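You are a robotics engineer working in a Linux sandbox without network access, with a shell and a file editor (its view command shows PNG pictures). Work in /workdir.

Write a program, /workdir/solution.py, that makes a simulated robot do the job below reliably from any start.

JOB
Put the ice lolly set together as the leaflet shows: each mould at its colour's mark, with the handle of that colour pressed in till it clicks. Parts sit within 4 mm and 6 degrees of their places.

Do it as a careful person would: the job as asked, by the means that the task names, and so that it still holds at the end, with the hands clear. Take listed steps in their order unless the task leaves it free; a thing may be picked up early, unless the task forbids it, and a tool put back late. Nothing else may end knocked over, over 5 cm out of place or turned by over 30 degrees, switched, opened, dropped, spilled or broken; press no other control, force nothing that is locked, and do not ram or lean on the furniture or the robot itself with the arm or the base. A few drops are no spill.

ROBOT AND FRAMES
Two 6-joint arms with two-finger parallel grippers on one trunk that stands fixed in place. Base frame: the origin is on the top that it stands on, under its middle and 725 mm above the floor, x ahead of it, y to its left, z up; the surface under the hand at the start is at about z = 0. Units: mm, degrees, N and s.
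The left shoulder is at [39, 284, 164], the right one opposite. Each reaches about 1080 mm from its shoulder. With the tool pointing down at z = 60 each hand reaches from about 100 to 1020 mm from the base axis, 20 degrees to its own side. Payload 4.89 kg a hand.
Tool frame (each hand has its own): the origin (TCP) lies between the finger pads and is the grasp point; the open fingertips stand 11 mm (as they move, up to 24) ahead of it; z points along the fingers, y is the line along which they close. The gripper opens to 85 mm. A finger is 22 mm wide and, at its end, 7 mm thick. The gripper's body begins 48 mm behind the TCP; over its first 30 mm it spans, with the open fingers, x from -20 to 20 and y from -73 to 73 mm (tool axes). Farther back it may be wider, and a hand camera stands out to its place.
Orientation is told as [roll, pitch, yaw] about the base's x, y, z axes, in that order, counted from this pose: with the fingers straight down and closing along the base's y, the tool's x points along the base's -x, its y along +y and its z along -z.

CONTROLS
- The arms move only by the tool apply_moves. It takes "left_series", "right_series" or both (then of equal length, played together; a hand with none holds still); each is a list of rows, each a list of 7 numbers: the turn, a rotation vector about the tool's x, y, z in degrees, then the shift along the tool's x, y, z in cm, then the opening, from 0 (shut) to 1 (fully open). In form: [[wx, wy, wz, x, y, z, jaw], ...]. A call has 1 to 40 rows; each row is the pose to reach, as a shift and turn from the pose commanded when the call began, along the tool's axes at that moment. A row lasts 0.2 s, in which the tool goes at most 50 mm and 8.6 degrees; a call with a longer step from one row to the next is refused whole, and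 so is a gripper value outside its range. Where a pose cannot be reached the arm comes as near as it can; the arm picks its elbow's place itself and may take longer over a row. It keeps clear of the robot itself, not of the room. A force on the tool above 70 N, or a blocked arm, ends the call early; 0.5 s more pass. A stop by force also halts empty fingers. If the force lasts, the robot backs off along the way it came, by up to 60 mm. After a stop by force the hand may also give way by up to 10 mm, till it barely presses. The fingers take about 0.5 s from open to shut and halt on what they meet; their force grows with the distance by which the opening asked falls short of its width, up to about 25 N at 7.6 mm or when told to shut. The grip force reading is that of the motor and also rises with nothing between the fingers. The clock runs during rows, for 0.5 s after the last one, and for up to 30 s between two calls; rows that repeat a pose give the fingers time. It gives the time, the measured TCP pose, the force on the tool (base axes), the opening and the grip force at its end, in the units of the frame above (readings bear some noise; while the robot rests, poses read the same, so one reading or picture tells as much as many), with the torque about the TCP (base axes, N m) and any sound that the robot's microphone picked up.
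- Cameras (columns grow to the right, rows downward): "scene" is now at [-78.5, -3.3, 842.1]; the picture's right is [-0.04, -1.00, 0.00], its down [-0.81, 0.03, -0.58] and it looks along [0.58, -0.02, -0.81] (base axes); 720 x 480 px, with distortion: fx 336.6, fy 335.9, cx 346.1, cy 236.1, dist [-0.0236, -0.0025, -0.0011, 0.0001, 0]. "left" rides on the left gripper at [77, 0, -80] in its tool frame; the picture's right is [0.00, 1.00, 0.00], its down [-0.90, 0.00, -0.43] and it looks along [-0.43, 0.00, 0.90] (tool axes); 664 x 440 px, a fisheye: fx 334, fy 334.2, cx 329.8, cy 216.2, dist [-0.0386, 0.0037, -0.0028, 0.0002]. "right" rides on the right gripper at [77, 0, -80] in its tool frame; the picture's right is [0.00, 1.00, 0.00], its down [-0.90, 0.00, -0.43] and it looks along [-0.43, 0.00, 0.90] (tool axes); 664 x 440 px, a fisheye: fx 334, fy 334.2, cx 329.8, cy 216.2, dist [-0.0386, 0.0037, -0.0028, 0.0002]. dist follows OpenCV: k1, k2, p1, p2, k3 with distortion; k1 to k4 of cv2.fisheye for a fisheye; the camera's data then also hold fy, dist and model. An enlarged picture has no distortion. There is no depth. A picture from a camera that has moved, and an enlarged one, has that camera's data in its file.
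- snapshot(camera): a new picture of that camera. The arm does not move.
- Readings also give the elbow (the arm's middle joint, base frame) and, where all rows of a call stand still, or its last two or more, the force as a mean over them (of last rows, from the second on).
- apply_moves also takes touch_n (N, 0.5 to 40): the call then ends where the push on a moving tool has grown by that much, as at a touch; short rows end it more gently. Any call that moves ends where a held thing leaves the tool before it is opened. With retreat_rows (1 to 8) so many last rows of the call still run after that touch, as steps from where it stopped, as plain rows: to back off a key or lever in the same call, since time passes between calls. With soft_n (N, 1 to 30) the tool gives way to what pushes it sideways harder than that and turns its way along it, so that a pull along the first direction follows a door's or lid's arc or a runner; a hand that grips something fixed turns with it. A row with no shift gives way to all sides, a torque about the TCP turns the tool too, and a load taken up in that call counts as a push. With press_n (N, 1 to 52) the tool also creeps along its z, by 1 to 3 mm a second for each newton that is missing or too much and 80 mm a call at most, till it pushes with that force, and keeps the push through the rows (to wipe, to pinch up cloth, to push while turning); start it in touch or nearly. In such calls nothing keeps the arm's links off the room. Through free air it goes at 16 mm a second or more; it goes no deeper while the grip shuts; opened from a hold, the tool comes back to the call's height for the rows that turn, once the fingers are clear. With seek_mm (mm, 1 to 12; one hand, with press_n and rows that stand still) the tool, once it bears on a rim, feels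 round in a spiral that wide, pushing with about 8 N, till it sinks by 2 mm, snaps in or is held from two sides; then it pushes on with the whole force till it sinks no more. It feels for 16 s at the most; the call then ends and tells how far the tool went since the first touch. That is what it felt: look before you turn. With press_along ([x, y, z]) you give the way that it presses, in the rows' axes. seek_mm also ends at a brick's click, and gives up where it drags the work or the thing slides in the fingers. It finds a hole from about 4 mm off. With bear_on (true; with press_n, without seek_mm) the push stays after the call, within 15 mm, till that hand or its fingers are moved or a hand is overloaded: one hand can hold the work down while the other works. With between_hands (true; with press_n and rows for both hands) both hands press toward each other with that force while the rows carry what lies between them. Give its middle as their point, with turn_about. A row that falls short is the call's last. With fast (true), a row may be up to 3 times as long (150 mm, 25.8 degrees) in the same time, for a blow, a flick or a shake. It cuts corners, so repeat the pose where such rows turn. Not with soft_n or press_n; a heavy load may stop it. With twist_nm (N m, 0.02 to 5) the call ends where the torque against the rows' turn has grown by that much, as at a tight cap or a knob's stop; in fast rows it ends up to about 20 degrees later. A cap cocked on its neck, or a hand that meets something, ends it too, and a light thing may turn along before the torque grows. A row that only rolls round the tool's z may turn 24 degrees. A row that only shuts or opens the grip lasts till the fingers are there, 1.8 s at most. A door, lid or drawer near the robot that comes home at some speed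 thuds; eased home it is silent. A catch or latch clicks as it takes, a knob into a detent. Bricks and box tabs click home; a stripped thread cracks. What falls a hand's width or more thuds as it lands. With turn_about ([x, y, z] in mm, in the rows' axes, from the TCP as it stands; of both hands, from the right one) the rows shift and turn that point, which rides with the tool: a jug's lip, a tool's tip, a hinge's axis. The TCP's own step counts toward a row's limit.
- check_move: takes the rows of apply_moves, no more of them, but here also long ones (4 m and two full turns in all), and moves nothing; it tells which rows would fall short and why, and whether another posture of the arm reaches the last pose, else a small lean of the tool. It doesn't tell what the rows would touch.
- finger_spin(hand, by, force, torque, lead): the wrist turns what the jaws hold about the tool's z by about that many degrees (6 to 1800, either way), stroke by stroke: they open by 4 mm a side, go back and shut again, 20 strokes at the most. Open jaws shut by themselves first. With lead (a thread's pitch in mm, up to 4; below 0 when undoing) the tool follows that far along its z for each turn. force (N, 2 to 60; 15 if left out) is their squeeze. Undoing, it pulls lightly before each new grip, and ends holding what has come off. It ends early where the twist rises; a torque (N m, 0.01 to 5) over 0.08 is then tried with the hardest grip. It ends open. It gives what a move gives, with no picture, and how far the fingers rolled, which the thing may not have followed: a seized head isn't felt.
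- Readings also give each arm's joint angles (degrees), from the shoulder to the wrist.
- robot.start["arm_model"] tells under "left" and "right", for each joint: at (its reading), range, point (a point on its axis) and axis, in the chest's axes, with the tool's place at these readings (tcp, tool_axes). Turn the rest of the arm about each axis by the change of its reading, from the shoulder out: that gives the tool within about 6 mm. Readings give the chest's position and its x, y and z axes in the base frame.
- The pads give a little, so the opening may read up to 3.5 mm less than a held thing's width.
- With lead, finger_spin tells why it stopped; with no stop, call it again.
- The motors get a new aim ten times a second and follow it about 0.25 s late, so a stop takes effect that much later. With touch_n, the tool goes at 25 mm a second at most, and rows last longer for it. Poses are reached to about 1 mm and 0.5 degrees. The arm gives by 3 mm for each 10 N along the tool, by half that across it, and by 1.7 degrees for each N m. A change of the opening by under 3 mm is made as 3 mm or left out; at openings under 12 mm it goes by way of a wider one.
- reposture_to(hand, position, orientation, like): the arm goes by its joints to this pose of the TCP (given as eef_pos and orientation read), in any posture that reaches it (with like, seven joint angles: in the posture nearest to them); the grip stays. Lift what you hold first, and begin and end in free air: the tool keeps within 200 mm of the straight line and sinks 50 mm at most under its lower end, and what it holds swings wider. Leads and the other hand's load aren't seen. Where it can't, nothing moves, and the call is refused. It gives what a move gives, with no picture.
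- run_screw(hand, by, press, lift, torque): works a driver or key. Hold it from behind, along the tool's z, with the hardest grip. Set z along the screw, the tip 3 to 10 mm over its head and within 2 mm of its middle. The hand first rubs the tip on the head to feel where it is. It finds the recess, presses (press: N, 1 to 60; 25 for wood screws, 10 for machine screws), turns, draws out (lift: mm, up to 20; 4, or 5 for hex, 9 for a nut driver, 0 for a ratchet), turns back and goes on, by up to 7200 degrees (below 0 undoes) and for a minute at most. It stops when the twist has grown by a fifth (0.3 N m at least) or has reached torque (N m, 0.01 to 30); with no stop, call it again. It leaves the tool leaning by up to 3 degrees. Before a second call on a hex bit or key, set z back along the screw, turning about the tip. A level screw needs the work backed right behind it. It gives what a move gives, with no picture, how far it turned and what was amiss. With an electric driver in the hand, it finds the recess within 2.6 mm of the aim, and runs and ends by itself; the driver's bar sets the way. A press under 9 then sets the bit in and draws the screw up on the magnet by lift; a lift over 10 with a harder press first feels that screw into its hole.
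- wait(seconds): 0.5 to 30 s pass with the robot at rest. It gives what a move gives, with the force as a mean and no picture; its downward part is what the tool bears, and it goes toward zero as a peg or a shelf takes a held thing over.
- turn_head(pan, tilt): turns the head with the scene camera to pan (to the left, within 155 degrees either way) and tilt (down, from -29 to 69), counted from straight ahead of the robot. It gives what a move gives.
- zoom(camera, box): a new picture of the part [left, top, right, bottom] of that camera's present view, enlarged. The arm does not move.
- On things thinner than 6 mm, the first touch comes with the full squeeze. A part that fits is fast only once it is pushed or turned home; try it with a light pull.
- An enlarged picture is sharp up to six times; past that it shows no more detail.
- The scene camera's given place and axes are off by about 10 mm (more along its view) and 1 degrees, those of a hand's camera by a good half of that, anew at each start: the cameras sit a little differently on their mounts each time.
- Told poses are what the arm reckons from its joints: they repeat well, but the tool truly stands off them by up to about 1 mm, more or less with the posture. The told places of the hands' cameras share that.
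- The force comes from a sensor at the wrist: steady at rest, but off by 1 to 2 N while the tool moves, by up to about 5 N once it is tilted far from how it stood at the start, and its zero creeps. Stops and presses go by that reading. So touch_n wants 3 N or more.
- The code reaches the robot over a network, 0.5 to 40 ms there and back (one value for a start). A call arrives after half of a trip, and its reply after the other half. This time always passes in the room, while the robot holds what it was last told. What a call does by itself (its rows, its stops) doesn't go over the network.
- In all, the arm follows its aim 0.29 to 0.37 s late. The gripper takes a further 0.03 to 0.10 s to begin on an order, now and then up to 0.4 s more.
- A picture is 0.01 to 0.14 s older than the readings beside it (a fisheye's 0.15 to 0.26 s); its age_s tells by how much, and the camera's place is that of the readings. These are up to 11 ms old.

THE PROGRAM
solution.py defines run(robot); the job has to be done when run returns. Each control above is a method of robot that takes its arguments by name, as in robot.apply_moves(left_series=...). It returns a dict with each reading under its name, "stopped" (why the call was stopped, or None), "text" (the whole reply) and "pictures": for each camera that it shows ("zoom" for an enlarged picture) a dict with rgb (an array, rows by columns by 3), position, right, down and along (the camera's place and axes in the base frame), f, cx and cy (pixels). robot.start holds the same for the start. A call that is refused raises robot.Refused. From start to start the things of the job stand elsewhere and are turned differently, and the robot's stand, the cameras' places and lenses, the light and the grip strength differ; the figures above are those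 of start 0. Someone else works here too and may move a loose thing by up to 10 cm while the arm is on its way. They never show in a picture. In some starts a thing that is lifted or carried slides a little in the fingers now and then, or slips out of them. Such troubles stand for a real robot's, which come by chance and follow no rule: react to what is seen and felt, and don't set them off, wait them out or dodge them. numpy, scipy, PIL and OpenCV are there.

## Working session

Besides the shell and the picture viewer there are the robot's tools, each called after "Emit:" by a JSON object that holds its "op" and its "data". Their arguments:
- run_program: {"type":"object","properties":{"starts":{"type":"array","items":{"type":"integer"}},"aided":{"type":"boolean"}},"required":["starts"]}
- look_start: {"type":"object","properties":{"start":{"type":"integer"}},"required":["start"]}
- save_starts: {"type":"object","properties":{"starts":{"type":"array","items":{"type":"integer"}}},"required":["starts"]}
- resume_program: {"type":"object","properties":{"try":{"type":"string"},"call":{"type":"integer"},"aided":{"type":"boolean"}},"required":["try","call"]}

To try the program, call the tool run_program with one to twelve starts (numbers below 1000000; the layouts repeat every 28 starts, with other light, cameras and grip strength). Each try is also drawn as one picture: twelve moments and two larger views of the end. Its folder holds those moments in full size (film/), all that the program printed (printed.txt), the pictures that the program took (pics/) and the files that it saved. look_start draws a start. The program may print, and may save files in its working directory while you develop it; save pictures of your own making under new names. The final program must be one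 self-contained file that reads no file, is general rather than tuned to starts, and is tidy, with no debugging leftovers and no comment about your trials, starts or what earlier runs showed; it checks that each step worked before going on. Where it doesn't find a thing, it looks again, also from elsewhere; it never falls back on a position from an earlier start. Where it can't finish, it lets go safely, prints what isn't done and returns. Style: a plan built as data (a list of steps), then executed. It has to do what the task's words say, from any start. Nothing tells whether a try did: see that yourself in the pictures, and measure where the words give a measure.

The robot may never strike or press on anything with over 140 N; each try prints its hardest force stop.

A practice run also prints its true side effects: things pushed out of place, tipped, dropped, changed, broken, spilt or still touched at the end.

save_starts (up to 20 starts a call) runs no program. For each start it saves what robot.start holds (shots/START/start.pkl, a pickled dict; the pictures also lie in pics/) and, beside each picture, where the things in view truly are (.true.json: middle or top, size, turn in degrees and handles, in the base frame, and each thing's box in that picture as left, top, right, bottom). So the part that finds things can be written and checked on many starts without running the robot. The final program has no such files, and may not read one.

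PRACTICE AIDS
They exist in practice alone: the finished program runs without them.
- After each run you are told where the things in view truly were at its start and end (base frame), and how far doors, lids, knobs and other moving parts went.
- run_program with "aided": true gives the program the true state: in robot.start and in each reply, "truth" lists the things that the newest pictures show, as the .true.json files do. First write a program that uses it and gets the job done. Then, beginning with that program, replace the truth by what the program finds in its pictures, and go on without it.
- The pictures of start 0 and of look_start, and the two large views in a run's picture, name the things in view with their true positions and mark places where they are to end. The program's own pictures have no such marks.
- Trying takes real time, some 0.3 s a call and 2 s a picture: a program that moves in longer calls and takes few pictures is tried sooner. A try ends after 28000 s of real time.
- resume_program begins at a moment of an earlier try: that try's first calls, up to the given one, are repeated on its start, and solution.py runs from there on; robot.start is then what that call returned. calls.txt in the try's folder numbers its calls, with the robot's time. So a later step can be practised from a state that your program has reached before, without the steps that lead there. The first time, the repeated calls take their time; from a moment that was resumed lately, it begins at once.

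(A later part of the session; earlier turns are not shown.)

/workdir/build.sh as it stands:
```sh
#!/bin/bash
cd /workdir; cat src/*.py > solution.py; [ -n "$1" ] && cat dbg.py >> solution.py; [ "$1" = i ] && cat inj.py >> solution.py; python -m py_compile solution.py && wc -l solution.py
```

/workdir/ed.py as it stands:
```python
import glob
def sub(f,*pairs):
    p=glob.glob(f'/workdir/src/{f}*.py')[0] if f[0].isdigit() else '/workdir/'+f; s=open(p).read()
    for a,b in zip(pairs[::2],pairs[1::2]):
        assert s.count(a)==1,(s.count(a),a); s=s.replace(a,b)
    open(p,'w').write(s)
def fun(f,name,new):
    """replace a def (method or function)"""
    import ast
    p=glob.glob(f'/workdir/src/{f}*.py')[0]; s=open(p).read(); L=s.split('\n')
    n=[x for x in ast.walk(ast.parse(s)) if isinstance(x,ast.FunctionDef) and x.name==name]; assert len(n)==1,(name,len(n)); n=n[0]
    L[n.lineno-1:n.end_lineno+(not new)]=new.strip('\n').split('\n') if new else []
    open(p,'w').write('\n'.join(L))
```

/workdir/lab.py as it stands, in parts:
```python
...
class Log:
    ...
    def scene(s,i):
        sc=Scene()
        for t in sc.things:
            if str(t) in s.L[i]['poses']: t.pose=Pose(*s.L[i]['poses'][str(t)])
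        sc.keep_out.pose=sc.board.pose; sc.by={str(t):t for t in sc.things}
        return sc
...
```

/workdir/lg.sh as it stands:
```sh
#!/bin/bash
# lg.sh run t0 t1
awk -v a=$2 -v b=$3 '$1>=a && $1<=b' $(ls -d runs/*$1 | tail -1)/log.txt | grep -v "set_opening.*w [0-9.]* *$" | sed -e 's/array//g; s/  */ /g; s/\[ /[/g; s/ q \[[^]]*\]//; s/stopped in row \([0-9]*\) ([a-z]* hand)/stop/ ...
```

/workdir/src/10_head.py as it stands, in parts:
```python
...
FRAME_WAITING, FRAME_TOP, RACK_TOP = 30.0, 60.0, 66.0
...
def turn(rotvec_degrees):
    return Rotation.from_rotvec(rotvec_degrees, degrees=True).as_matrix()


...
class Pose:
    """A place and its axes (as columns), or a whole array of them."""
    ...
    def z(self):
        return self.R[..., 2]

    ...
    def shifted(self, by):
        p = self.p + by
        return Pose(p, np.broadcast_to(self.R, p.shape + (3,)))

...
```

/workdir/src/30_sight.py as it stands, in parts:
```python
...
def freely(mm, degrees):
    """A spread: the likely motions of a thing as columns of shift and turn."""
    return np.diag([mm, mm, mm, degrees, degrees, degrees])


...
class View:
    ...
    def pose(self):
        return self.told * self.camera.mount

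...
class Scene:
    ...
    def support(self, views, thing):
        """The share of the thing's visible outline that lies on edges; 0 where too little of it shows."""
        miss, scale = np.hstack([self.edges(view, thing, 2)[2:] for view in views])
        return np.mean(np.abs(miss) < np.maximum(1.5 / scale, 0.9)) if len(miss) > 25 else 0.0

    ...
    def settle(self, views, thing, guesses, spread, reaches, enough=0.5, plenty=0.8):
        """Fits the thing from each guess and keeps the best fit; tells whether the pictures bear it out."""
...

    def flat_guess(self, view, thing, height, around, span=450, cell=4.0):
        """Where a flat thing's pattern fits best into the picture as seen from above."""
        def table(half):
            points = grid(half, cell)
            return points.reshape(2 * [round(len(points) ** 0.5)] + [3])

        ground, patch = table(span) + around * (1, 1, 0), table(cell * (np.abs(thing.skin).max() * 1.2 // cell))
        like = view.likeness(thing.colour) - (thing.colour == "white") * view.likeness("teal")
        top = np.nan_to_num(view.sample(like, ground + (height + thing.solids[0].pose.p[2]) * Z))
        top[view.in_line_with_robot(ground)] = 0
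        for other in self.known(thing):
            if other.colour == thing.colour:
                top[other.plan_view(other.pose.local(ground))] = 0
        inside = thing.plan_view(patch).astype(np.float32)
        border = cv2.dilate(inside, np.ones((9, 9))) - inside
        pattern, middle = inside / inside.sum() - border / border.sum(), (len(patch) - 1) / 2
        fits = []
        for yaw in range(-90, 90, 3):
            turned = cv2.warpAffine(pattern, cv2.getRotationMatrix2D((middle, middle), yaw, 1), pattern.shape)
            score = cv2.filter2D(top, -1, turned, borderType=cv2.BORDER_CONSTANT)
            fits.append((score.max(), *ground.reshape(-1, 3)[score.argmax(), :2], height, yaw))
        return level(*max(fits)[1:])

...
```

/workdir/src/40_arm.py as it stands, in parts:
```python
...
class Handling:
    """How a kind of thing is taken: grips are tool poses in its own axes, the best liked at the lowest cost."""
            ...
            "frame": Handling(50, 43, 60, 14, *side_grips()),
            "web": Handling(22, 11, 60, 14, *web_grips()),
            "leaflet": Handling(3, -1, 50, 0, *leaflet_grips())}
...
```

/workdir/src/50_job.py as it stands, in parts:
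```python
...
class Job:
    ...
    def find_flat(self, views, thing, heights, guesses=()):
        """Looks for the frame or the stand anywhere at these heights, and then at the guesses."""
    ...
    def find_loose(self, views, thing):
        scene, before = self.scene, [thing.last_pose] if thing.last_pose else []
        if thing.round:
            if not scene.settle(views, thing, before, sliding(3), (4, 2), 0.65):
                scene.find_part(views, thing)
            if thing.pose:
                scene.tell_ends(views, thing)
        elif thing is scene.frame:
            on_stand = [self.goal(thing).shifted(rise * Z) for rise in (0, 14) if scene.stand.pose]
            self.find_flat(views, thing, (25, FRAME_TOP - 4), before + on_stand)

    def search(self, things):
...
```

Emit:
{"op": "run_program", "data": {"starts": [0,2,5,13,16,4], "aided": true}}

```text
start 0: the program ran to its end; ended at 684 s after 360 calls; force stops 0; side effects: none; picture: runs/026_start0/film.png
truly, at the start (base frame, mm): lolly frame middle [390.0, 10.0, 30.0], turned 90.0 degrees; red lolly mould middle [514.0, -368.0, 48.0], turned -30.0 degrees; orange lolly mould middle [367.0, -383.0, 48.0], turned 2.0 degrees; yellow lolly mould middle [465.0, -210.0, 48.0], turned 90.0 degrees; green lolly mould middle [390.0, -210.0, 48.0], turned 90.0 degrees; blue lolly mould middle [390.0, -280.0, 48.0], turned 90.0 degrees; purple lolly mould middle [514.0, -302.0, 48.0], turned 13.0 degrees; red lolly handle middle [450.0, 185.0, 64.0], turned 90.0 degrees; orange lolly handle middle [610.0, 250.0, 64.0], turned 90.0 degrees; yellow lolly handle middle [530.0, 250.0, 64.0], turned 90.0 degrees; green lolly handle middle [610.0, 185.0, 64.0], turned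 90.0 degrees; blue lolly handle middle [450.0, 250.0, 64.0], turned 90.0 degrees; purple lolly handle middle [530.0, 185.0, 64.0], turned 90.0 degrees; lolly board middle [500.0, -50.0, 33.0], turned 90.0 degrees; lolly stand middle [550.0, -35.0, 39.0], turned 90.0 degrees; lolly leaflet middle [183.0, -34.0, 133.0], turned 93.0 degrees
truly, at the end (base frame, mm): lolly frame middle [551.0, -35.0, 56.0], turned 90.0 degrees; red lolly mould middle [550.0, -165.0, 58.0], turned -15.0 degrees; orange lolly mould middle [551.0, -113.0, 58.0], turned 17.0 degrees; yellow lolly mould middle [552.0, -61.0, 58.0], turned 90.0 degrees; green lolly mould middle [552.0, -9.0, 58.0], turned 107.0 degrees; blue lolly mould middle [551.0, 42.0, 58.0], turned 119.0 degrees; purple lolly mould middle [551.0, 94.0, 58.0], turned 13.0 degrees; red lolly handle middle [550.0, -165.0, 86.0], turned 51.0 degrees; orange lolly handle middle [551.0, -113.0, 86.0], turned 60.0 degrees; yellow lolly handle middle [552.0, -61.0, 86.0], turned 35.0 degrees; green lolly handle middle [552.0, -9.0, 86.0], turned 75.0 degrees; blue lolly handle middle [551.0, 42.0, 86.0], turned 75.0 degrees; purple lolly handle middle [551.0, 94.0, 86.0], turned 75.0 degrees
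The lolly set is put together.

start 2: the program ran to its end; ended at 689 s after 344 calls; force stops 0; side effects: none; picture: runs/026_start2/film.png
truly, at the start (base frame, mm): lolly frame middle [390.0, 10.0, 30.0], turned 90.0 degrees; red lolly mould middle [486.0, -440.0, 36.0], turned -80.0 degrees; orange lolly mould middle [399.0, -421.0, 36.0], turned 65.0 degrees; yellow lolly mould middle [465.0, -210.0, 48.0], turned 90.0 degrees; green lolly mould middle [390.0, -210.0, 48.0], turned 90.0 degrees; blue lolly mould middle [390.0, -280.0, 48.0], turned 90.0 degrees; purple lolly mould middle [465.0, -280.0, 48.0], turned 90.0 degrees; red lolly handle middle [450.0, 185.0, 64.0], turned 90.0 degrees; orange lolly handle middle [610.0, 250.0, 64.0], turned 90.0 degrees; yellow lolly handle middle [530.0, 250.0, 64.0], turned 90.0 degrees; green lolly handle middle [610.0, 185.0, 64.0], turned 90.0 degrees; blue lolly handle middle [450.0, 250.0, 64.0], turned 90.0 degrees; purple lolly handle middle [530.0, 185.0, 64.0], turned 90.0 degrees; lolly board middle [500.0, -50.0, 33.0], turned 90.0 degrees; lolly stand middle [550.0, -35.0, 39.0], turned 90.0 degrees
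truly, at the end (base frame, mm): lolly frame middle [550.0, -35.0, 56.0], turned 90.0 degrees; red lolly mould middle [550.0, -165.0, 58.0], turned -64.0 degrees; orange lolly mould middle [550.0, -112.0, 58.0], turned 79.0 degrees; yellow lolly mould middle [549.0, -61.0, 58.0], turned 91.0 degrees; green lolly mould middle [549.0, -9.0, 58.0], turned 105.0 degrees; blue lolly mould middle [551.0, 44.0, 58.0], turned 90.0 degrees; purple lolly mould middle [551.0, 96.0, 58.0], turned 118.0 degrees; red lolly handle middle [550.0, -165.0, 86.0], turned 60.0 degrees; orange lolly handle middle [550.0, -112.0, 86.0], turned 60.0 degrees; yellow lolly handle middle [549.0, -61.0, 86.0], turned 30.0 degrees; green lolly handle middle [549.0, -9.0, 86.0], turned 75.0 degrees; blue lolly handle middle [551.0, 44.0, 86.0], turned 75.0 degrees; purple lolly handle middle [551.0, 96.0, 86.0], turned 75.0 degrees
The lolly set is put together.

start 5: the program ran to its end; ended at 689 s after 350 calls; force stops 0; side effects: none; picture: runs/026_start5/film.png
truly, at the start (base frame, mm): lolly frame middle [269.0, -71.0, 30.0], turned 135.0 degrees; red lolly mould middle [651.0, -286.0, 36.0], turned 85.0 degrees; orange lolly mould middle [575.0, -401.0, 36.0], turned -85.0 degrees; yellow lolly mould middle [477.0, -173.0, 48.0], turned 135.0 degrees; green lolly mould middle [424.0, -226.0, 48.0], turned 135.0 degrees; blue lolly mould middle [474.0, -276.0, 48.0], turned 135.0 degrees; purple lolly mould middle [569.0, -206.0, 48.0], turned 178.0 degrees; red lolly handle middle [187.0, 95.0, 64.0], turned 135.0 degrees; orange lolly handle middle [255.0, 255.0, 64.0], turned 135.0 degrees; yellow lolly handle middle [198.0, 198.0, 64.0], turned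 135.0 degrees; green lolly handle middle [301.0, 209.0, 64.0], turned 135.0 degrees; blue lolly handle middle [141.0, 141.0, 64.0], turned 135.0 degrees; purple lolly handle middle [244.0, 152.0, 64.0], turned 135.0 degrees; lolly leaflet middle [230.0, -296.0, 133.0], turned 128.0 degrees; lolly board middle [389.0, -35.0, 33.0], turned 135.0 degrees; lolly stand middle [414.0, 11.0, 39.0], turned 135.0 degrees
truly, at the end (base frame, mm): lolly frame middle [413.0, 10.0, 56.0], turned 135.0 degrees; red lolly mould middle [505.0, -83.0, 58.0], turned 69.0 degrees; orange lolly mould middle [469.0, -46.0, 58.0], turned -71.0 degrees; yellow lolly mould middle [430.0, -9.0, 58.0], turned 150.0 degrees; green lolly mould middle [395.0, 30.0, 58.0], turned 150.0 degrees; blue lolly mould middle [357.0, 65.0, 58.0], turned 150.0 degrees; purple lolly mould middle [322.0, 103.0, 58.0], turned -167.0 degrees; red lolly handle middle [505.0, -83.0, 86.0], turned 150.0 degrees; orange lolly handle middle [469.0, -46.0, 86.0], turned 106.0 degrees; yellow lolly handle middle [430.0, -9.0, 86.0], turned 119.0 degrees; green lolly handle middle [395.0, 30.0, 86.0], turned 120.0 degrees; blue lolly handle middle [357.0, 65.0, 86.0], turned 165.0 degrees; purple lolly handle middle [322.0, 103.0, 86.0], turned 135.0 degrees
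The lolly set is put together.

start 13: the program ran to its end; ended at 743 s after 387 calls; force stops 0; side effects: none; picture: runs/026_start13/film.png
truly, at the start (base frame, mm): lolly frame middle [339.0, -141.0, 30.0], turned 135.0 degrees; red lolly mould middle [709.0, -370.0, 36.0], turned 69.0 degrees; orange lolly mould middle [631.0, -467.0, 36.0], turned -97.0 degrees; yellow lolly mould middle [548.0, -244.0, 48.0], turned 135.0 degrees; green lolly mould middle [495.0, -297.0, 48.0], turned 135.0 degrees; blue lolly mould middle [544.0, -346.0, 48.0], turned 135.0 degrees; purple lolly mould middle [598.0, -293.0, 48.0], turned 135.0 degrees; red lolly handle middle [258.0, 25.0, 64.0], turned 135.0 degrees; orange lolly handle middle [325.0, 184.0, 64.0], turned 135.0 degrees; yellow lolly handle middle [269.0, 127.0, 64.0], turned 135.0 degrees; green lolly handle middle [371.0, 138.0, 64.0], turned 135.0 degrees; blue lolly handle middle [212.0, 71.0, 64.0], turned 135.0 degrees; purple lolly handle middle [315.0, 81.0, 64.0], turned 135.0 degrees; lolly leaflet middle [335.0, -396.0, 133.0], turned 137.0 degrees; lolly stand middle [484.0, -60.0, 39.0], turned 135.0 degrees; lolly board middle [460.0, -106.0, 33.0], turned 135.0 degrees
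truly, at the end (base frame, mm): lolly frame middle [485.0, -61.0, 56.0], turned 135.0 degrees; red lolly mould middle [578.0, -153.0, 58.0], turned 68.0 degrees; orange lolly mould middle [540.0, -117.0, 58.0], turned -95.0 degrees; yellow lolly mould middle [502.0, -79.0, 58.0], turned 148.0 degrees; green lolly mould middle [467.0, -42.0, 58.0], turned 150.0 degrees; blue lolly mould middle [428.0, -6.0, 58.0], turned 164.0 degrees; purple lolly mould middle [392.0, 32.0, 58.0], turned 163.0 degrees; red lolly handle middle [578.0, -153.0, 86.0], turned 143.0 degrees; orange lolly handle middle [540.0, -117.0, 86.0], turned 108.0 degrees; yellow lolly handle middle [502.0, -79.0, 86.0], turned 132.0 degrees; green lolly handle middle [467.0, -42.0, 86.0], turned 119.0 degrees; blue lolly handle middle [428.0, -6.0, 86.0], turned 150.0 degrees; purple lolly handle middle [392.0, 32.0, 86.0], turned 133.0 degrees
The lolly set is put together.

start 16: the program ran to its end; ended at 189 s after 75 calls; force stops 0; side effects: none; picture: runs/026_start16/film.png
truly, at the start (base frame, mm): lolly frame middle [390.0, -40.0, 30.0], turned 90.0 degrees; red lolly mould middle [427.0, -462.0, 36.0], turned -2.0 degrees; orange lolly mould middle [390.0, -400.0, 48.0], turned 90.0 degrees; yellow lolly mould middle [465.0, -260.0, 48.0], turned 90.0 degrees; green lolly mould middle [390.0, -260.0, 48.0], turned 90.0 degrees; blue lolly mould middle [390.0, -330.0, 48.0], turned 90.0 degrees; purple lolly mould middle [465.0, -330.0, 48.0], turned 90.0 degrees; red lolly handle middle [450.0, 135.0, 64.0], turned 90.0 degrees; orange lolly handle middle [610.0, 200.0, 64.0], turned 90.0 degrees; yellow lolly handle middle [530.0, 200.0, 64.0],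 turned 90.0 degrees; green lolly handle middle [610.0, 135.0, 64.0], turned 90.0 degrees; blue lolly handle middle [450.0, 200.0, 64.0], turned 90.0 degrees; purple lolly handle middle [530.0, 135.0, 64.0], turned 90.0 degrees; lolly stand middle [550.0, -85.0, 39.0], turned 90.0 degrees; lolly board middle [500.0, -100.0, 33.0], turned 90.0 degrees
truly, at the end (base frame, mm): lolly frame middle [475.0, -74.0, 31.0], turned 96.0 degrees; red lolly mould middle [427.0, -462.0, 36.0], turned -2.0 degrees; orange lolly mould middle [390.0, -400.0, 48.0], turned 90.0 degrees; yellow lolly mould middle [444.0, -265.0, 48.0], turned 94.0 degrees; green lolly mould middle [390.0, -260.0, 48.0], turned 90.0 degrees; blue lolly mould middle [390.0, -330.0, 48.0], turned 90.0 degrees; purple lolly mould middle [465.0, -330.0, 48.0], turned 90.0 degrees; red lolly handle middle [451.0, 136.0, 64.0], turned 82.0 degrees; orange lolly handle middle [610.0, 200.0, 64.0], turned 90.0 degrees; yellow lolly handle middle [530.0, 200.0, 64.0], turned 90.0 degrees; green lolly handle middle [610.0, 135.0, 64.0], turned 90.0 degrees; blue lolly handle middle [450.0, 200.0, 64.0], turned 90.0 degrees; purple lolly handle middle [530.0, 135.0, 64.0], turned 90.0 degrees
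Not done: frame onto the stand's pins; red mould to its mark; orange mould to its mark; yellow mould to its mark; green mould to its mark; blue mould to its mark; purple mould to its mark; leaflet back from where the moulds needed it; red handle clicked in; orange handle clicked in; yellow handle clicked in; green handle clicked in; blue handle clicked in; purple handle clicked in; look the set over

start 4: the program ran to its end; ended at 786 s after 401 calls; force stops 0; side effects: none; picture: runs/026_start4/film.png
truly, at the start (base frame, mm): lolly frame middle [390.0, 10.0, 30.0], turned 90.0 degrees; red lolly mould middle [465.0, -350.0, 48.0], turned 90.0 degrees; orange lolly mould middle [422.0, -414.0, 36.0], turned -36.0 degrees; yellow lolly mould middle [465.0, -210.0, 48.0], turned 90.0 degrees; green lolly mould middle [390.0, -210.0, 48.0], turned 90.0 degrees; blue lolly mould middle [390.0, -280.0, 48.0], turned 90.0 degrees; purple lolly mould middle [504.0, -283.0, 48.0], turned 37.0 degrees; red lolly handle middle [450.0, 185.0, 64.0], turned 90.0 degrees; orange lolly handle middle [610.0, 250.0, 64.0], turned 90.0 degrees; yellow lolly handle middle [530.0, 250.0, 64.0], turned 90.0 degrees; green lolly handle middle [610.0, 185.0, 64.0], turned 90.0 degrees; blue lolly handle middle [450.0, 250.0, 64.0], turned 90.0 degrees; purple lolly handle middle [530.0, 185.0, 64.0], turned 90.0 degrees; lolly board middle [500.0, -50.0, 33.0], turned 90.0 degrees; lolly stand middle [550.0, -35.0, 39.0], turned 90.0 degrees; lolly leaflet middle [201.0, -48.0, 133.0], turned 100.0 degrees
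truly, at the end (base frame, mm): lolly frame middle [550.0, -34.0, 56.0], turned 90.0 degrees; red lolly mould middle [550.0, -164.0, 58.0], turned 120.0 degrees; orange lolly mould middle [550.0, -113.0, 58.0], turned -5.0 degrees; yellow lolly mould middle [549.0, -60.0, 58.0], turned 88.0 degrees; green lolly mould middle [550.0, -7.0, 58.0], turned 104.0 degrees; blue lolly mould middle [551.0, 43.0, 58.0], turned 121.0 degrees; purple lolly mould middle [550.0, 96.0, 58.0], turned 63.0 degrees; red lolly handle middle [550.0, -164.0, 86.0], turned 59.0 degrees; orange lolly handle middle [550.0, -113.0, 86.0], turned 60.0 degrees; yellow lolly handle middle [549.0, -60.0, 86.0], turned 29.0 degrees; green lolly handle middle [550.0, -7.0, 86.0], turned 63.0 degrees; blue lolly handle middle [551.0, 43.0, 86.0], turned 75.0 degrees; purple lolly handle middle [550.0, 96.0, 86.0], turned 74.0 degrees
The lolly set is put together.
```

```bash
cd /workdir && for d in runs/026_start*; do echo "== $d"; grep -E "INJECT|TROUBLE |in recover" $d/log.txt | grep '!!' | cut -c1-130 | head -20; done; ./lg.sh 026_start16 40 400 200 | grep -v find_ends | tail -n +8 | head -70
```

```text
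== runs/026_start0
 113 !! INJECT drop frame [465.8 -10.7 102.1]
 115 !! TROUBLE the frame dropped on purpose
 170 !! TROUBLE the frame does not sit in its place
 239 !! INJECT moved orange mould [-12.5 -37.1   0. ]
 248 !! TROUBLE the orange mould is not where it was
 378 !! INJECT stand moved, holding green mould [-14.6  18.2   0. ]
 386 !! TROUBLE the stand is not where it was
 465 !! INJECT moved blue mould [-89.3  19.6   0. ]
 472 !! TROUBLE the blue mould is not where it was
 528 !! INJECT moved purple mould [35.6 34.6  0. ]
 537 !! TROUBLE the purple mould is not where it was
 718 !! INJECT stand moved, holding yellow handle [-11.5  46.3   0. ]
 723 !! TROUBLE the yellow mould is not where it was
== runs/026_start13
 118 !! INJECT moved frame [-12.2 -18.7   0. ]
 126 !! TROUBLE the frame is not where it was
 160 !! INJECT drop frame [ 412.  -100.1  103.1]
 164 !! TROUBLE the frame dropped on purpose
 221 !! TROUBLE the frame does not sit in its place
 344 !! INJECT moved yellow mould [-52.9   9.4   0. ]
 349 !! TROUBLE the yellow mould is not where it was
 460 !! INJECT moved blue mould [-50.2   6.4   0. ]
 467 !! TROUBLE the blue mould is not where it was
 498 !! INJECT stand moved, holding blue mould [-43.5  -6.8   0. ]
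 506 !! TROUBLE the stand is not where it was
 557 !! INJECT stand moved, holding purple mould [ 10.  -22.8   0. ]
 564 !! TROUBLE the stand is not where it was
 766 !! INJECT stand moved, holding orange handle [-18.3  38.5   0. ]
 771 !! TROUBLE the orange mould is not where it was
 914 !! INJECT moved green handle [19.6 43.5  0. ]
 920 !! TROUBLE the green handle is not where it was
== runs/026_start16
 105 !! INJECT moved frame [-0.7 31.2  0. ]
 113 !! TROUBLE the frame is not where it was
 144 !! INJECT drop frame [515.5 -75.2 110.1]
 146 !! TROUBLE the frame dropped on purpose
 166 !! TROUBLE the frame is not where it was
 186 !! TROUBLE the frame is not where it was
 212 !! TROUBLE the frame is not between the fingers
 236 !! TROUBLE the frame cannot be reached by either hand
== runs/026_start2
 144 !! INJECT stand moved, holding frame [-30.5 -17.2   0. ]
 148 !! TROUBLE the stand is not where it was
 401 !! INJECT moved green mould [46.3 50.3  0. ]
 406 !! TROUBLE the green mould is not where it was
 532 !! INJECT stand moved, holding purple mould [15.8 -5.   0. ]
 540 !! TROUBLE the stand is not where it was
 653 !! INJECT moved orange handle [-38.1  27.1   0. ]
 660 !! TROUBLE the orange handle is not where it was
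 742 !! INJECT stand moved, holding yellow handle [ 42.5 -15.4   0. ]
 747 !! TROUBLE the yellow mould is not where it was
== runs/026_start4
 109 !! INJECT moved frame [-22.9 -22.6   0. ]
 117 !! TROUBLE the frame is not where it was
 146 !! INJECT stand moved, holding frame [-24.3   5.4   0. ]
 150 !! TROUBLE the stand is not where it was
 225 !! INJECT moved red mould [ 41.3 -43.4   0. ]
 271 !! TROUBLE the red mould is not where it was
 478 !! INJECT moved blue mould [-77.2 -52.6   0. ]
 492 !! TROUBLE the blue mould is not where it was
 576 !! INJECT stand moved, holding purple mould [-50.4  14.    0. ]
 583 !! TROUBLE the stand is not where it was
 649 !! INJECT moved red handle [ 40.3 -29.5   0. ]
 653 !! TROUBLE the red handle is not where it was
 794 !! INJECT stand moved, holding yellow handle [ 49.5 -33.8   0. ]
 799 !! TROUBLE the yellow mould is not where it was
 896 !! INJECT stand moved, holding green handle [15.4 10.5  0. ]
 900 !! TROUBLE the green mould is not where it was
1023 !! INJECT moved purple handle [-20.9 -12.6   0. ]
1028 !! TROUBLE the purple handle is not where it was
== runs/026_start5
 111 !! INJECT moved frame [-39.7  38.7   0. ]
 131 !! INJECT stand moved, holding frame [19.   5.4  0. ]
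 142 !! TROUBLE the stand is not where it was
 227 !! TROUBLE the frame does not sit in its place
 294 !! INJECT moved red mould [ 15.2 -63.2   0. ]
 303 !! TROUBLE the red mould is not where it was
 799 !! INJECT stand moved, holding blue handle [ -5.  -39.6   0. ]
 803 !! TROUBLE the blue mould is not where it was
 884 !! INJECT moved purple handle [78.3 24.6  0. ]
 889 !! TROUBLE the purple handle is not where it was
 46 # comes_to_rest [0, 1, 2, 3, 4, 5] True 0.85 yellow mould: err [0.5 -0.2 0. ] tilt 0.0/0
 47 # find_part [0, 1, 2, 3, 4, 5] True 0.84 green mould: err [0.9 -0.5 0.1] tilt 1.0/0
 47 # comes_to_rest [0, 1, 2, 3, 4, 5] True 0.82 green mould: err [0.4 -0.2 0. ] tilt 0.0/0
 49 # find_part [0, 1, 2, 3, 4, 5] True 0.90 blue mould: err [0.8 -0.8 -0.3] tilt 0.7/0
 49 # comes_to_rest [0, 1, 2, 3, 4, 5] True 0.88 blue mould: err [0.6 -0.5 0. ] tilt 0.0/0
 51 # find_part [0, 1, 2, 3, 4, 5] True 0.77 purple mould: err [0.3 -0.3 -0.5] tilt 1.2/0
 51 # comes_to_rest [0, 1, 2, 3, 4, 5] True 0.78 purple mould: err [0.6 -0.4 0. ] tilt 0.0/0
 53 # find_part [0, 1, 2, 3, 4, 5] True 0.95 red handle: err [-0.2 0. -1.5] tilt 0.7/0
 54 # comes_to_rest [0, 1, 2, 3, 4, 5] True 0.97 red handle: err [0.1 -0.3 0. ] tilt 0.0/0
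 55 # find_part [0, 1, 2, 3, 4, 5] True 0.91 orange handle: err [0.6 0.3 -2.5] tilt 1.3/0
 56 # comes_to_rest [0, 1, 2, 3, 4, 5] True 0.82 orange handle: err [-0.2 -0.3 0. ] tilt 0.0/0
 57 # find_part [0, 1, 2, 3, 4, 5] True 0.92 yellow handle: err [0. 0.3 -2. ] tilt 1.3/0
 58 # comes_to_rest [0, 1, 2, 3, 4, 5] True 0.84 yellow handle: err [0.2 -0.2 0. ] tilt 0.0/0
 59 # find_part [0, 1, 2, 3, 4, 5] True 0.89 green handle: err [-0.3 0. -2.2] tilt 2.2/0
 60 # comes_to_rest [0, 1, 2, 3, 4, 5] True 0.87 green handle: err [-0.2 -1.1 0. ] tilt 0.0/0
 61 # find_part [0, 1, 2, 3, 4, 5] True 0.97 blue handle: err [-0.5 0.6 -2.3] tilt 0.5/0
 62 # comes_to_rest [0, 1, 2, 3, 4, 5] False 0.97 blue handle: err [-0.5 0.6 -2.3] tilt 0.5/0
 63 # find_part [0, 1, 2, 3, 4, 5] True 0.99 purple handle: err [0.1 -0.1 -1.5] tilt 1.2/0
 64 # comes_to_rest [0, 1, 2, 3, 4, 5] True 0.93 purple handle: err [0.2 -0.2 0. ] tilt 0.0/0
 75 r travel [424.2 -291.2 638.3] d [-0.3 -0.1 -0. ] tilt 0 F [-1.1 -0.6 -0.2] w 85.3 
 81 # cal left [-3. 1.3 -2.7] [-0.83, 0.1, -0.04] board: err [-0.2 -0.6] tilt 0.0/0 yaw 0.30 0.80 stand: err [0.4 -0.4] tilt 0.0/0 yaw 0.10 0.85 frame: err [0.1 -0.3 0. ] tilt 0.0/0 yaw 0.03 0.98 red 
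 86 l travel [414. 105.3 85.8] d [0.9 0.4 1.1] tilt 0 F [0. -0.6 -0.2] w 85.3 
 91 l travel [390. 15.7 85.8] d [0.3 -0.4 0.5] tilt 0 F [0. 0.4 -0.2] w 85.3 
 97 # cal left [-3.7 1.4 -2.9] [-0.79, 0.2, -0.04] stand: err [0.7 -0.3] tilt 0.0/0 yaw 0.11 0.84 frame: err [-0.1 0. 0. ] tilt 0.0/0 yaw 0.11 0.98 red mould: err [0.6 -0.8 0. ] tilt 0.0/0 0.86 orange
 104 l travel [440.1 350.8 638.3] d [0.6 0.2 -0.9] tilt 0 F [-0.5 -0.4 -0.2] w 85.3 
 105 !! INJECT moved frame [-0.7 31.2 0. ]
 105 == choose frame left 0>0 cost 0 [550.7 -85.3 56. ]
 110 l travel [389.2 -8.8 90. ] d [-0.4 1.8 -1.1] tilt 0 F [-0.3 0.1 0.2] w 85.3 
 113 # examine [9] False 0.05 frame: err [-0.8 31.2 0. ] tilt 0.0/0 yaw -2.39
 113 !! lose __init__ frame: err [-0.8 31.2 0. ] tilt 0.0/0 yaw -2.39
 113 !! TROUBLE the frame is not where it was
 116 l lower [388.8 -6.9 180. ] d [-0.4 0.4 -0.1] tilt 0 F [0. -0.3 -0.5] w 85.3 {'touch_n': 25} 
 116 !! lose recover stand: err [0.7 -0.3] tilt 0.0/0 yaw 0.11
 118 l travel [550.7 -91.4 262.3] d [-0.2 -0.7 0.8] tilt 0 F [-0.3 -0.3 -0.1] w 85.3 
 120 !! lose find_set stand: None true ([550.0, -85.0, 39.0], 0)
 120 # find_set [11, 10] True 0.88 set: [549.5 -85. 0. ] true None
 121 # find_flat [11, 10] True 0.98 frame: err [-0.8 -0.2 -0.1] tilt 0.9/0 yaw 0.11
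 124 == choose frame left 1>0 cost 0 [549.5 -85. 56. ]
 126 l travel [389. -40.2 89.9] d [-0. 0.1 0. ] tilt 1 F [-0.1 -0.3 0.2] w 85.3 
 129 # examine [13] True 1.00 frame: err [-0.4 0.2 0.6] tilt 0.2/0 yaw 0.08
 131 l travel [389.6 -39.8 72.6] d [-0.5 0.5 -0.1] tilt 0 F [0.2 -0.2 0.2] w 70.4 
 133 l lower [389.6 -39.8 42.6] d [0.6 -0.4 0.1] tilt 0 F [0.3 -0.1 0.3] w 70.4 {'touch_n': 6} 
 141 l pick_up [390.1 -40.2 102.9] d [-0.3 0.3 0. ] tilt 0 F [-0.3 0.3 -1. ] w 50.0 
 144 l _ [515.3 -75.3 122.6] d [0.7 -0.3 -0.2] tilt 0 F [-0.2 -0.2 -0.7] w 50.0 
 144 !! INJECT drop frame [515.5 -75.2 110.1]
 146 l _ [549.5 -85. 128. ] d [-0.3 0.2 -0.3] tilt 0 F [-0.4 -0.4 0. ] w 60.3 
 146 !! lose __init__ frame: err [158.7 -44.4 85.4] tilt 0.2/0 yaw 0.48
 146 !! TROUBLE the frame dropped on purpose
 148 l lower [549.2 -84.8 180. ] d [0.1 -0.2 0.7] tilt 0 F [-0.3 -0.2 -0.3] w 60.3 {'touch_n': 25} 
 148 !! lose recover stand: err [-0.5 -0. ] tilt 0.0/0 yaw 0.06
 150 l travel [549.5 -91.1 262.3] d [0.2 0.7 -0.8] tilt 0 F [0.3 0. -0.1] w 60.3 
 151 !! MOVED yellow lolly mould [465.0, -260.0, 48.0] [444.0, -265.0, 48.0] 47
 152 !! lose find_set stand: None true ([550.0, -85.0, 39.0], 0)
 152 # find_set [15, 14] True 0.83 set: [549.8 -84.8 0. ] true None
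 156 # find_flat [15, 14] True 0.52 frame: err [3.3 -0.2 20.2] tilt 21.0/139 yaw -0.20
 161 == choose frame left 21>0 cost 3 [549.8 -84.8 56. ]
 164 l travel [473.3 -74.6 112.2] d [-0.7 -0.2 1. ] tilt 21 F [0.6 -0.1 0.6] w 60.3 
 166 # examine [17] False 0.35 frame: err [3.3 -0.2 20.2] tilt 21.0/139 yaw -0.20
 166 !! lose __init__ frame: err [3.3 -0.2 20.2] tilt 21.0/139 yaw -0.20
 166 !! TROUBLE the frame is not where it was
 169 l lower [472.6 -74.8 180. ] d [0.2 0.3 -0.5] tilt 21 F [0. 0. 0.2] w 85.3 {'touch_n': 25} 
 169 !! lose recover stand: err [-0.2 0.2] tilt 0.0/0 yaw 0.09
 171 l travel [543.7 -84.8 262.3] d [-0.3 0.2 -0.1] tilt 0 F [-0.3 -0.4 0.2] w 85.3 
 173 !! lose find_set stand: None true ([550.0, -85.0, 39.0], 0)
 173 # find_set [19, 18] True 0.85 set: [550.2 -85.2 0. ] true None
 176 # find_flat [19, 18] True 0.56 frame: err [5.5 0. 13.7] tilt 0.9/139 yaw -0.37
 182 == choose frame left 1>0 cost 0 [550.2 -85.2 56. ]
 184 l travel [480.3 -74. 106.7] d [0.8 0.4 -0. ] tilt 1 F [0.1 -0.2 0.5] w 85.3 
 186 # examine [21] False 0.39 frame: err [5.5 0. 13.7] tilt 0.9/139 yaw -0.37
 186 !! lose __init__ frame: err [5.5 0. 13.7] tilt 0.9/139 yaw -0.37
```

View /workdir/runs/026_start16/film.png

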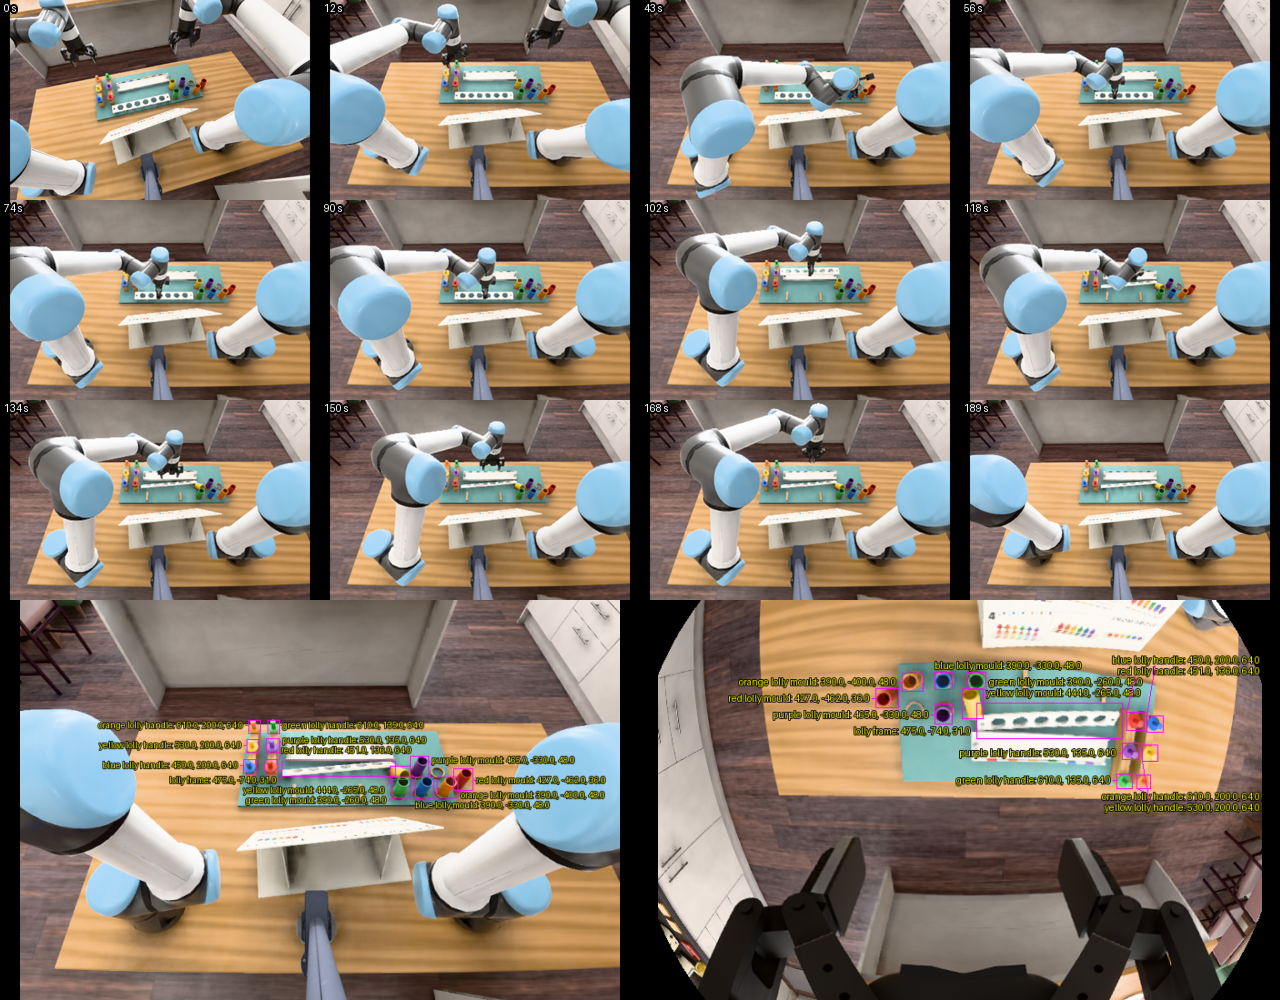

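```bash
cd /workdir && grep -l "frame slipped" runs/*/log.txt runs/*/printed.txt | head; echo; cat runs/*/printed.txt | grep -o "the [a-z ]* slipped" | awk '{print $(NF-1)}' | sort | uniq -c; ls -d runs/* | wc -l; ./lg.sh 026_start0 113 215 190 | grep -v find_ends | head -42; echo; ./lg.sh 026_start5 175 260 190 | grep -v find_ends | head -36
```

```text
     12 mould
85
 113 l _ [465.7 -10.9 114.3] d [-0. 0.1 -0.9] tilt 0 F [-0.8 0.6 -1.4] w 50.1 
 113 !! INJECT drop frame [465.8 -10.7 102.1]
 115 l _ [551.3 -34.8 128. ] d [-0. 0.3 0.3] tilt 0 F [-0.3 0.2 -0.2] w 60.5 
 115 !! lose __init__ frame: err [161.4 -44.3 87. ] tilt 0.2/0 yaw -0.13
 115 !! TROUBLE the frame dropped on purpose
 117 l lower [551.3 -34.5 180. ] d [0. -0.1 0.2] tilt 0 F [-0.3 0.3 -0.9] w 60.5 {'touch_n': 25} 
 117 !! lose recover stand: err [1.3 0.2] tilt 0.0/0 yaw -0.04
 119 l travel [551.3 -40.9 262.3] d [-0.1 0.3 -0.7] tilt 0 F [-0.2 -0.1 -0.7] w 60.5 
 121 !! lose find_set stand: None true ([550.0, -35.0, 39.0], 0)
 121 # find_set [10, 9] True 0.83 set: [550.4 -34.7 0. ] true None
 123 # find_flat [10, 9] True 0.95 frame: err [0.7 0.2 0. ] tilt 10.2/10 yaw -0.37
 127 == choose frame left 10>0 cost 2 [550.4 -34.7 56. ]
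 130 l travel [466.5 -10.3 109.8] d [0.2 -0.6 0.1] tilt 10 F [0.4 1.2 -0.8] w 60.5 
 133 # examine [12] True 0.99 frame: err [1.3 0.1 0.5] tilt 10.3/10 yaw -0.26
 135 l travel [467.2 -10.5 92.3] d [-0. -0.5 -0.2] tilt 10 F [-0.1 0.6 0.1] w 42.4 
 137 l lower [467.2 -10.5 62.3] d [-0.1 -0. 0.1] tilt 10 F [-0.1 0.8 -0.8] w 42.4 {'touch_n': 6} 
 144 l pick_up [467. -10.5 122.5] d [-0.1 0.3 0.1] tilt 10 F [-0.2 1. -1.5] w 14.8 
 146 l travel [466.9 -10.2 160. ] d [0. 0.1 0.3] tilt 10 F [-0.2 0.9 -1.7] w 14.8 
 147 l travel [455.4 -34.4 160. ] d [0.4 -0.3 0.1] tilt 0 F [0.2 0.8 -1.1] w 14.8 
 149 l travel [455.4 -34.4 130. ] d [-0.2 -0.4 -0.6] tilt 0 F [0.1 0.4 -0.9] w 14.8 
 150 # check_grasp [13] True 0.99 frame: err [1. 0. 0.1] tilt 0.1/0 yaw 0.38
 150 grasp frame true slide [-1.5 0.2 0.2] 0 seen [-0.5 0.2 0.1] 0.3
 151 # seat [13] True 0.82 stand: err [0.9 -0.5] tilt 0.0/0 yaw -0.00
 153 l travel [551. -35.3 125.3] d [-0.1 0.3 0.7] tilt 0 F [-0.7 0. -1.1] w 14.8 
 155 l drive_home [551. -35.3 96.3] d [0.2 0. -0.2] tilt 0 F [0. 0.2 -1.1] w 14.8 
 156 l drive_home [551. -35.3 96.3] d [0.1 -0.1 -0.2] tilt 0 F [0.3 0.4 -1. ] w 14.8 
 161 l lower [551. -35.3 68.3] d [0.3 -0.3 2.3] tilt 0 F [-1.2 1.2 4.1] w 14.8 {'touch_n': 8.0} 
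 164 l ease_off [551.3 -35.6 72.4] d [0. 0. -1.8] tilt 0 F [-0.6 0.5 1.5] w 14.8 {'touch_n': 40} 
 167 l release [551.3 -35.6 130.5] d [-0.5 -0.2 -0.2] tilt 0 F [0. 0.4 -1.1] w 34.1 
 169 l travel [480.8 -35.6 130.3] d [-0.7 0. -0.5] tilt 0 F [0. 0.4 -0.3] w 34.1 
 170 # seat [14] False 0.00 frame: err [0.9 -0.5 -0. ] tilt 0.0/0 yaw -0.00
 170 !! lose __init__ frame: err [0.9 -0.5 -0. ] tilt 0.0/0 yaw -0.00
 170 !! TROUBLE the frame does not sit in its place
 172 l lower [480.1 -35.6 180. ] d [0.2 0.3 0.6] tilt 0 F [-0.5 0.3 -0.8] w 34.1 {'touch_n': 25} 
 172 !! lose recover stand: err [0.9 -0.5] tilt 0.0/0 yaw -0.00
 173 l travel [544.8 -35.5 262.3] d [-0.1 0.7 -0.2] tilt 0 F [-0.3 0.8 -0.8] w 34.1 
 176 !! lose find_set stand: None true ([550.0, -35.0, 39.0], 0)
 176 # find_set [16, 15] False set: None true None
 178 # find_flat [16, 15] True 0.66 set: [551.3 -35. 0. ] true None
 182 # find_flat [16, 15] True 0.99 frame: err [1.3 -0.3 0.4] tilt 0.6/0 yaw -0.05
 190 == choose red mould left 30>30 cost 17 [551.2 -165.3 58.3]
 194 l travel [512. -367.5 159.9] d [1.5 -0.5 -0.2] tilt 30 F [0.4 -0.8 -1. ] w 34.1 

 176 == choose frame left 0>0 cost 0 [413.5 10.6 56. ]
 179 l travel [231.3 -34. 90.2] d [0.5 -0.3 -0.3] tilt 1 F [0.4 0.1 0.1] w 62.4 
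 182 # examine [14] True 0.89 frame: err [-36.6 37.3 -0.1] tilt 0.2/0 yaw -0.32
 185 l travel [231.4 -33.7 71.9] d [0.3 -0.4 -0.3] tilt 0 F [0.2 0.1 -0.1] w 70.4 
 187 l lower [231.4 -33.7 41.9] d [-0.1 -0.7 0.3] tilt 0 F [-0.2 0.3 0.7] w 70.4 {'touch_n': 6} 
 194 l pick_up [231.3 -34.2 102.4] d [-0.1 0.9 -0.1] tilt 0 F [0.5 -0.5 -0.5] w 50.0 
 197 l travel [231.2 -33.3 158. ] d [0. -0.3 -0.3] tilt 0 F [0. -0.5 -1.5] w 50.0 
 201 l travel [381.6 -56.6 158. ] d [0.6 0.2 0.4] tilt 0 F [0. -0.1 -0.6] w 50.0 
 204 l travel [381.6 -56.6 128. ] d [-0.4 -0.6 -0.1] tilt 0 F [0.6 -0.4 -0.5] w 50.0 
 205 !! MOVED lolly frame [268.0, -71.0, 30.0] [418.0, -94.0, 116.0] 0
 205 # check_grasp [15] True 1.00 frame: err [-37.5 37. -0.6] tilt 0.4/0 yaw -0.35
 205 GRASP frame true slide [-52.3 -0.2 -0.3] 0 seen [0.4 -0.7 -0.1] 0.1
 206 # seat [15] True 0.71 stand: err [-1.6 -0.3] tilt 0.0/0 yaw -0.09
 209 l travel [413.1 10.4 123.5] d [0.3 -0. -0.2] tilt 0 F [0.4 -0.3 -0.8] w 50.0 
 213 l drive_home [413.1 10.4 94.5] d [-0.5 -0.1 0.1] tilt 0 F [-0.1 -0.2 -0.3] w 50.0 
 215 l drive_home [413.1 10.4 94.5] d [0.2 -0. -0.3] tilt 0 F [-0.3 0. -0.3] w 50.0 
 221 l lower [413.1 10.4 66.5] d [0.3 -0.1 1.3] tilt 0 F [0.1 0. 1.4] w 50.0 {'touch_n': 8.0} 
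 225 l release [413.3 10.6 126.7] d [-0.5 0.2 0.2] tilt 0 F [0. -0.5 -0.4] w 62.4 
 226 l travel [363.3 -38.7 126.9] d [0.2 0.4 -0.8] tilt 0 F [0.9 -0.5 0.2] w 62.4 
 227 !! MOVED lolly frame [418.0, -94.0, 116.0] [450.0, -26.0, 45.0] 6
 227 # seat [16] False 0.07 frame: err [-37.6 36.7 11. ] tilt 0.0/6 yaw -0.09
 227 !! lose __init__ frame: err [-37.6 36.7 11. ] tilt 0.0/6 yaw -0.09
 227 !! TROUBLE the frame does not sit in its place
 230 l lower [363.5 -38.3 180. ] d [-0.6 -0.7 0.1] tilt 0 F [0.4 -0.2 -0.5] w 62.4 {'touch_n': 25} 
 230 !! lose recover stand: err [-1.6 -0.3] tilt 0.0/0 yaw -0.09
 233 l travel [417.7 7.7 262.3] d [0.5 -0.1 0.7] tilt 0 F [0.4 0. -0.3] w 62.4 
 235 !! lose find_set stand: None true ([414.0, 11.0, 39.0], 0)
 235 # find_set [18, 17] False set: None true None
 238 # find_flat [18, 17] True 0.73 set: [413. 10.2 0. ] true None
 240 # find_flat [18, 17] True 0.89 frame: err [5.9 1.3 -6.1] tilt 7.5/6 yaw -2.40
 247 == choose frame left 7>0 cost 4 [413. 10.2 56. ]
 249 l travel [454.7 -23.1 101.7] d [0.2 0.2 -0.4] tilt 8 F [1.1 0.1 0.3] w 62.4 
 252 # examine [20] True 0.73 frame: err [4.6 1.9 0.2] tilt 5.4/6 yaw -2.64
 255 l travel [454.1 -23.1 87.2] d [-0.6 -0.2 0.2] tilt 6 F [0.7 -0.2 0.1] w 70.4 
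 256 l lower [454.1 -23.1 57.2] d [0. 0.3 0.5] tilt 5 F [0.6 -0.4 0.5] w 70.4 {'touch_n': 6} 
```

```bash
cd /workdir && python - <<'E'
from ed import *
sub('50','''            self.find_flat(views, thing, (25, FRAME_TOP - 4), before + on_stand)
''','''            if self.find_flat(views, thing, (25, FRAME_TOP - 4), before + on_stand):
                scene.find_roll(views, thing)
''')
sub('30','''    def flat_guess(self''','''    def find_roll(self, views, thing):
        """A long thing that has fallen may lean on something: tries it rolled about its length."""
        guesses = [thing.pose.shifted(-sink * Z) * Pose(0 * Z, turn(roll * Y))
                   for roll in (0, -25, 25, -50, 50, -75, 75) for sink in (0, 15)]
        self.settle(views, thing, guesses, freely(10, 10), (10, 6, 3, 2), self.support(views, thing) + 0.02)
        if thing.pose.z[2] < 0:
            thing.pose = thing.pose * Pose(0 * Z, turn(180 * Y))

    def flat_guess(self''')
sub('40','Handling(22, 11, 60, 14','Handling(18, 11, 60, 14')
E
./build.sh i; sed -n 1,60p lab.py
```

```text
1844 solution.py
import glob,pickle,time,json,os,sys
for f in sorted(glob.glob('/workdir/src/*.py')): exec(compile(open(f).read(),f,'exec'))
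from mont import mont
from tr import truth,layout
np.set_printoptions(precision=1,suppress=True,linewidth=200)
STARTS=sorted(int(os.path.basename(p)) for p in glob.glob('/workdir/shots/*'))
def undist(p):
    K=np.array([[p['f'],0,p['cx']],[0,p['fy'],p['cy']],[0,0,1]]); q=dict(p)
    if p['model']=='fisheye':
        K2=np.array([[225,0,332],[0,225,300],[0,0,1.]]); m=cv2.fisheye.initUndistortRectifyMap(K,p['dist'],np.eye(3),K2,(664,600),cv2.CV_32FC1); q.update(rgb=cv2.remap(p['rgb'],*m,cv2.INTER_LINEAR),f=225,cx=332,cy=300)
    else: q['rgb']=cv2.undistort(p['rgb'],K,p['dist'])
    return q
def draw(sc,v,things=None,z=1,reach=2):
    im=cv2.resize((v.rgb[...,::-1]*255).astype(np.uint8),None,fx=z,fy=z,interpolation=cv2.INTER_CUBIC)
    for t in things or sc.known():
        if t.pose is None: continue
        P,o,m,s=sc.edges(v,t,reach)
        for p,ok in zip((v.project(P)+.5)*z-.5,np.abs(m)<np.maximum(1.2/s,.9)): cv2.circle(im,tuple(np.round(p*8).astype(int)),8,(0,0,0) if ok else (255,0,255),-1,cv2.LINE_AA,3)
    return im
def tname(t): return f'{t.colour} lolly {t.kind}' if t.round else 'lolly '+t.kind
NOB=np.zeros((0,4))
class Fake:
    def __init__(s,k): s.start=pickle.load(open(f'/workdir/shots/{k}/start.pkl','rb'))
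def true_scene(s,flip=1):
    T=layout(s); sc=Scene()
    for t,z in((sc.board,0),(sc.stand,0),(sc.frame,30),(sc.leaflet,0)):
        q=T.get(tname(t))
        if q: t.pose=level(*q['centre'][:2],z,q['yaw']-90)
    if sc.board.pose is None: sc.board.pose=sc.stand.pose*level(-50,-15,0,0)
    for t in sc.parts:
        q=T[tname(t)]; t.pose=Pose(np.array(q['centre']),upright_to(flip*heading(q['yaw']+90.) if q['tilt']>45 else Z))
    sc.keep_out.pose=sc.board.pose
    return sc
def fake_arms(s,sc):
    r=Fake(s); L,R=Arm(r,'left',sc),Arm(r,'right',sc); L.other,R.other=R,L
    for a in (L,R): a.move=lambda g,*x,a=a,**k:setattr(a,'pose',g)
    if abs(R.joints[0])>120: R.pose=R.linkage.tool_at((20,0,35,35,90,0)); R.note_bulk()
    return L,R
def rundir(n): return sorted(glob.glob(f'/workdir/runs/*{n}'))[-1]
class Log:
    def __init__(s,n):
        s.d=rundir(n); s.L=pickle.load(open(s.d+'/log.pkl','rb')); s.F=sorted(glob.glob(s.d+'/pics/*zoom.png'))
    def view(s,i,at=None):
        e=s.L[i]; cam=Camera(e['cam']); m=[x for x in s.L[:None if at is None else at+1] if x['cam']==e['cam']][-1]; cam.mount=Pose(*m['mount'])
        v=View(dict(e['pic'],rgb=cv2.imread(s.F[i])[...,::-1]),cam,e['balls']); v.n=i; return v
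    def scene(s,i):
        sc=Scene()
        for t in sc.things:
            if str(t) in s.L[i]['poses']: t.pose=Pose(*s.L[i]['poses'][str(t)])
        sc.keep_out.pose=sc.board.pose; sc.by={str(t):t for t in sc.things}
        return sc
    def err(s,i,t):
        q=s.L[i]['truth'].get(tname(t))
        return f'{t}: err {t.pose and t.pose.p-q["centre"]} tilt {t.pose and round(angle(t.pose.z,Z))}/{q["tilt"]}'
def tscene(g,i):
    sc=g.scene(i)
    for t in sc.parts:
        q=g.L[i]['truth'].get(tname(t))
        if q and q['tilt']<4 and str(t)!=g.L[i]['held']: t.pose=Pose(np.array(q['centre']),np.eye(3))
    return sc
```

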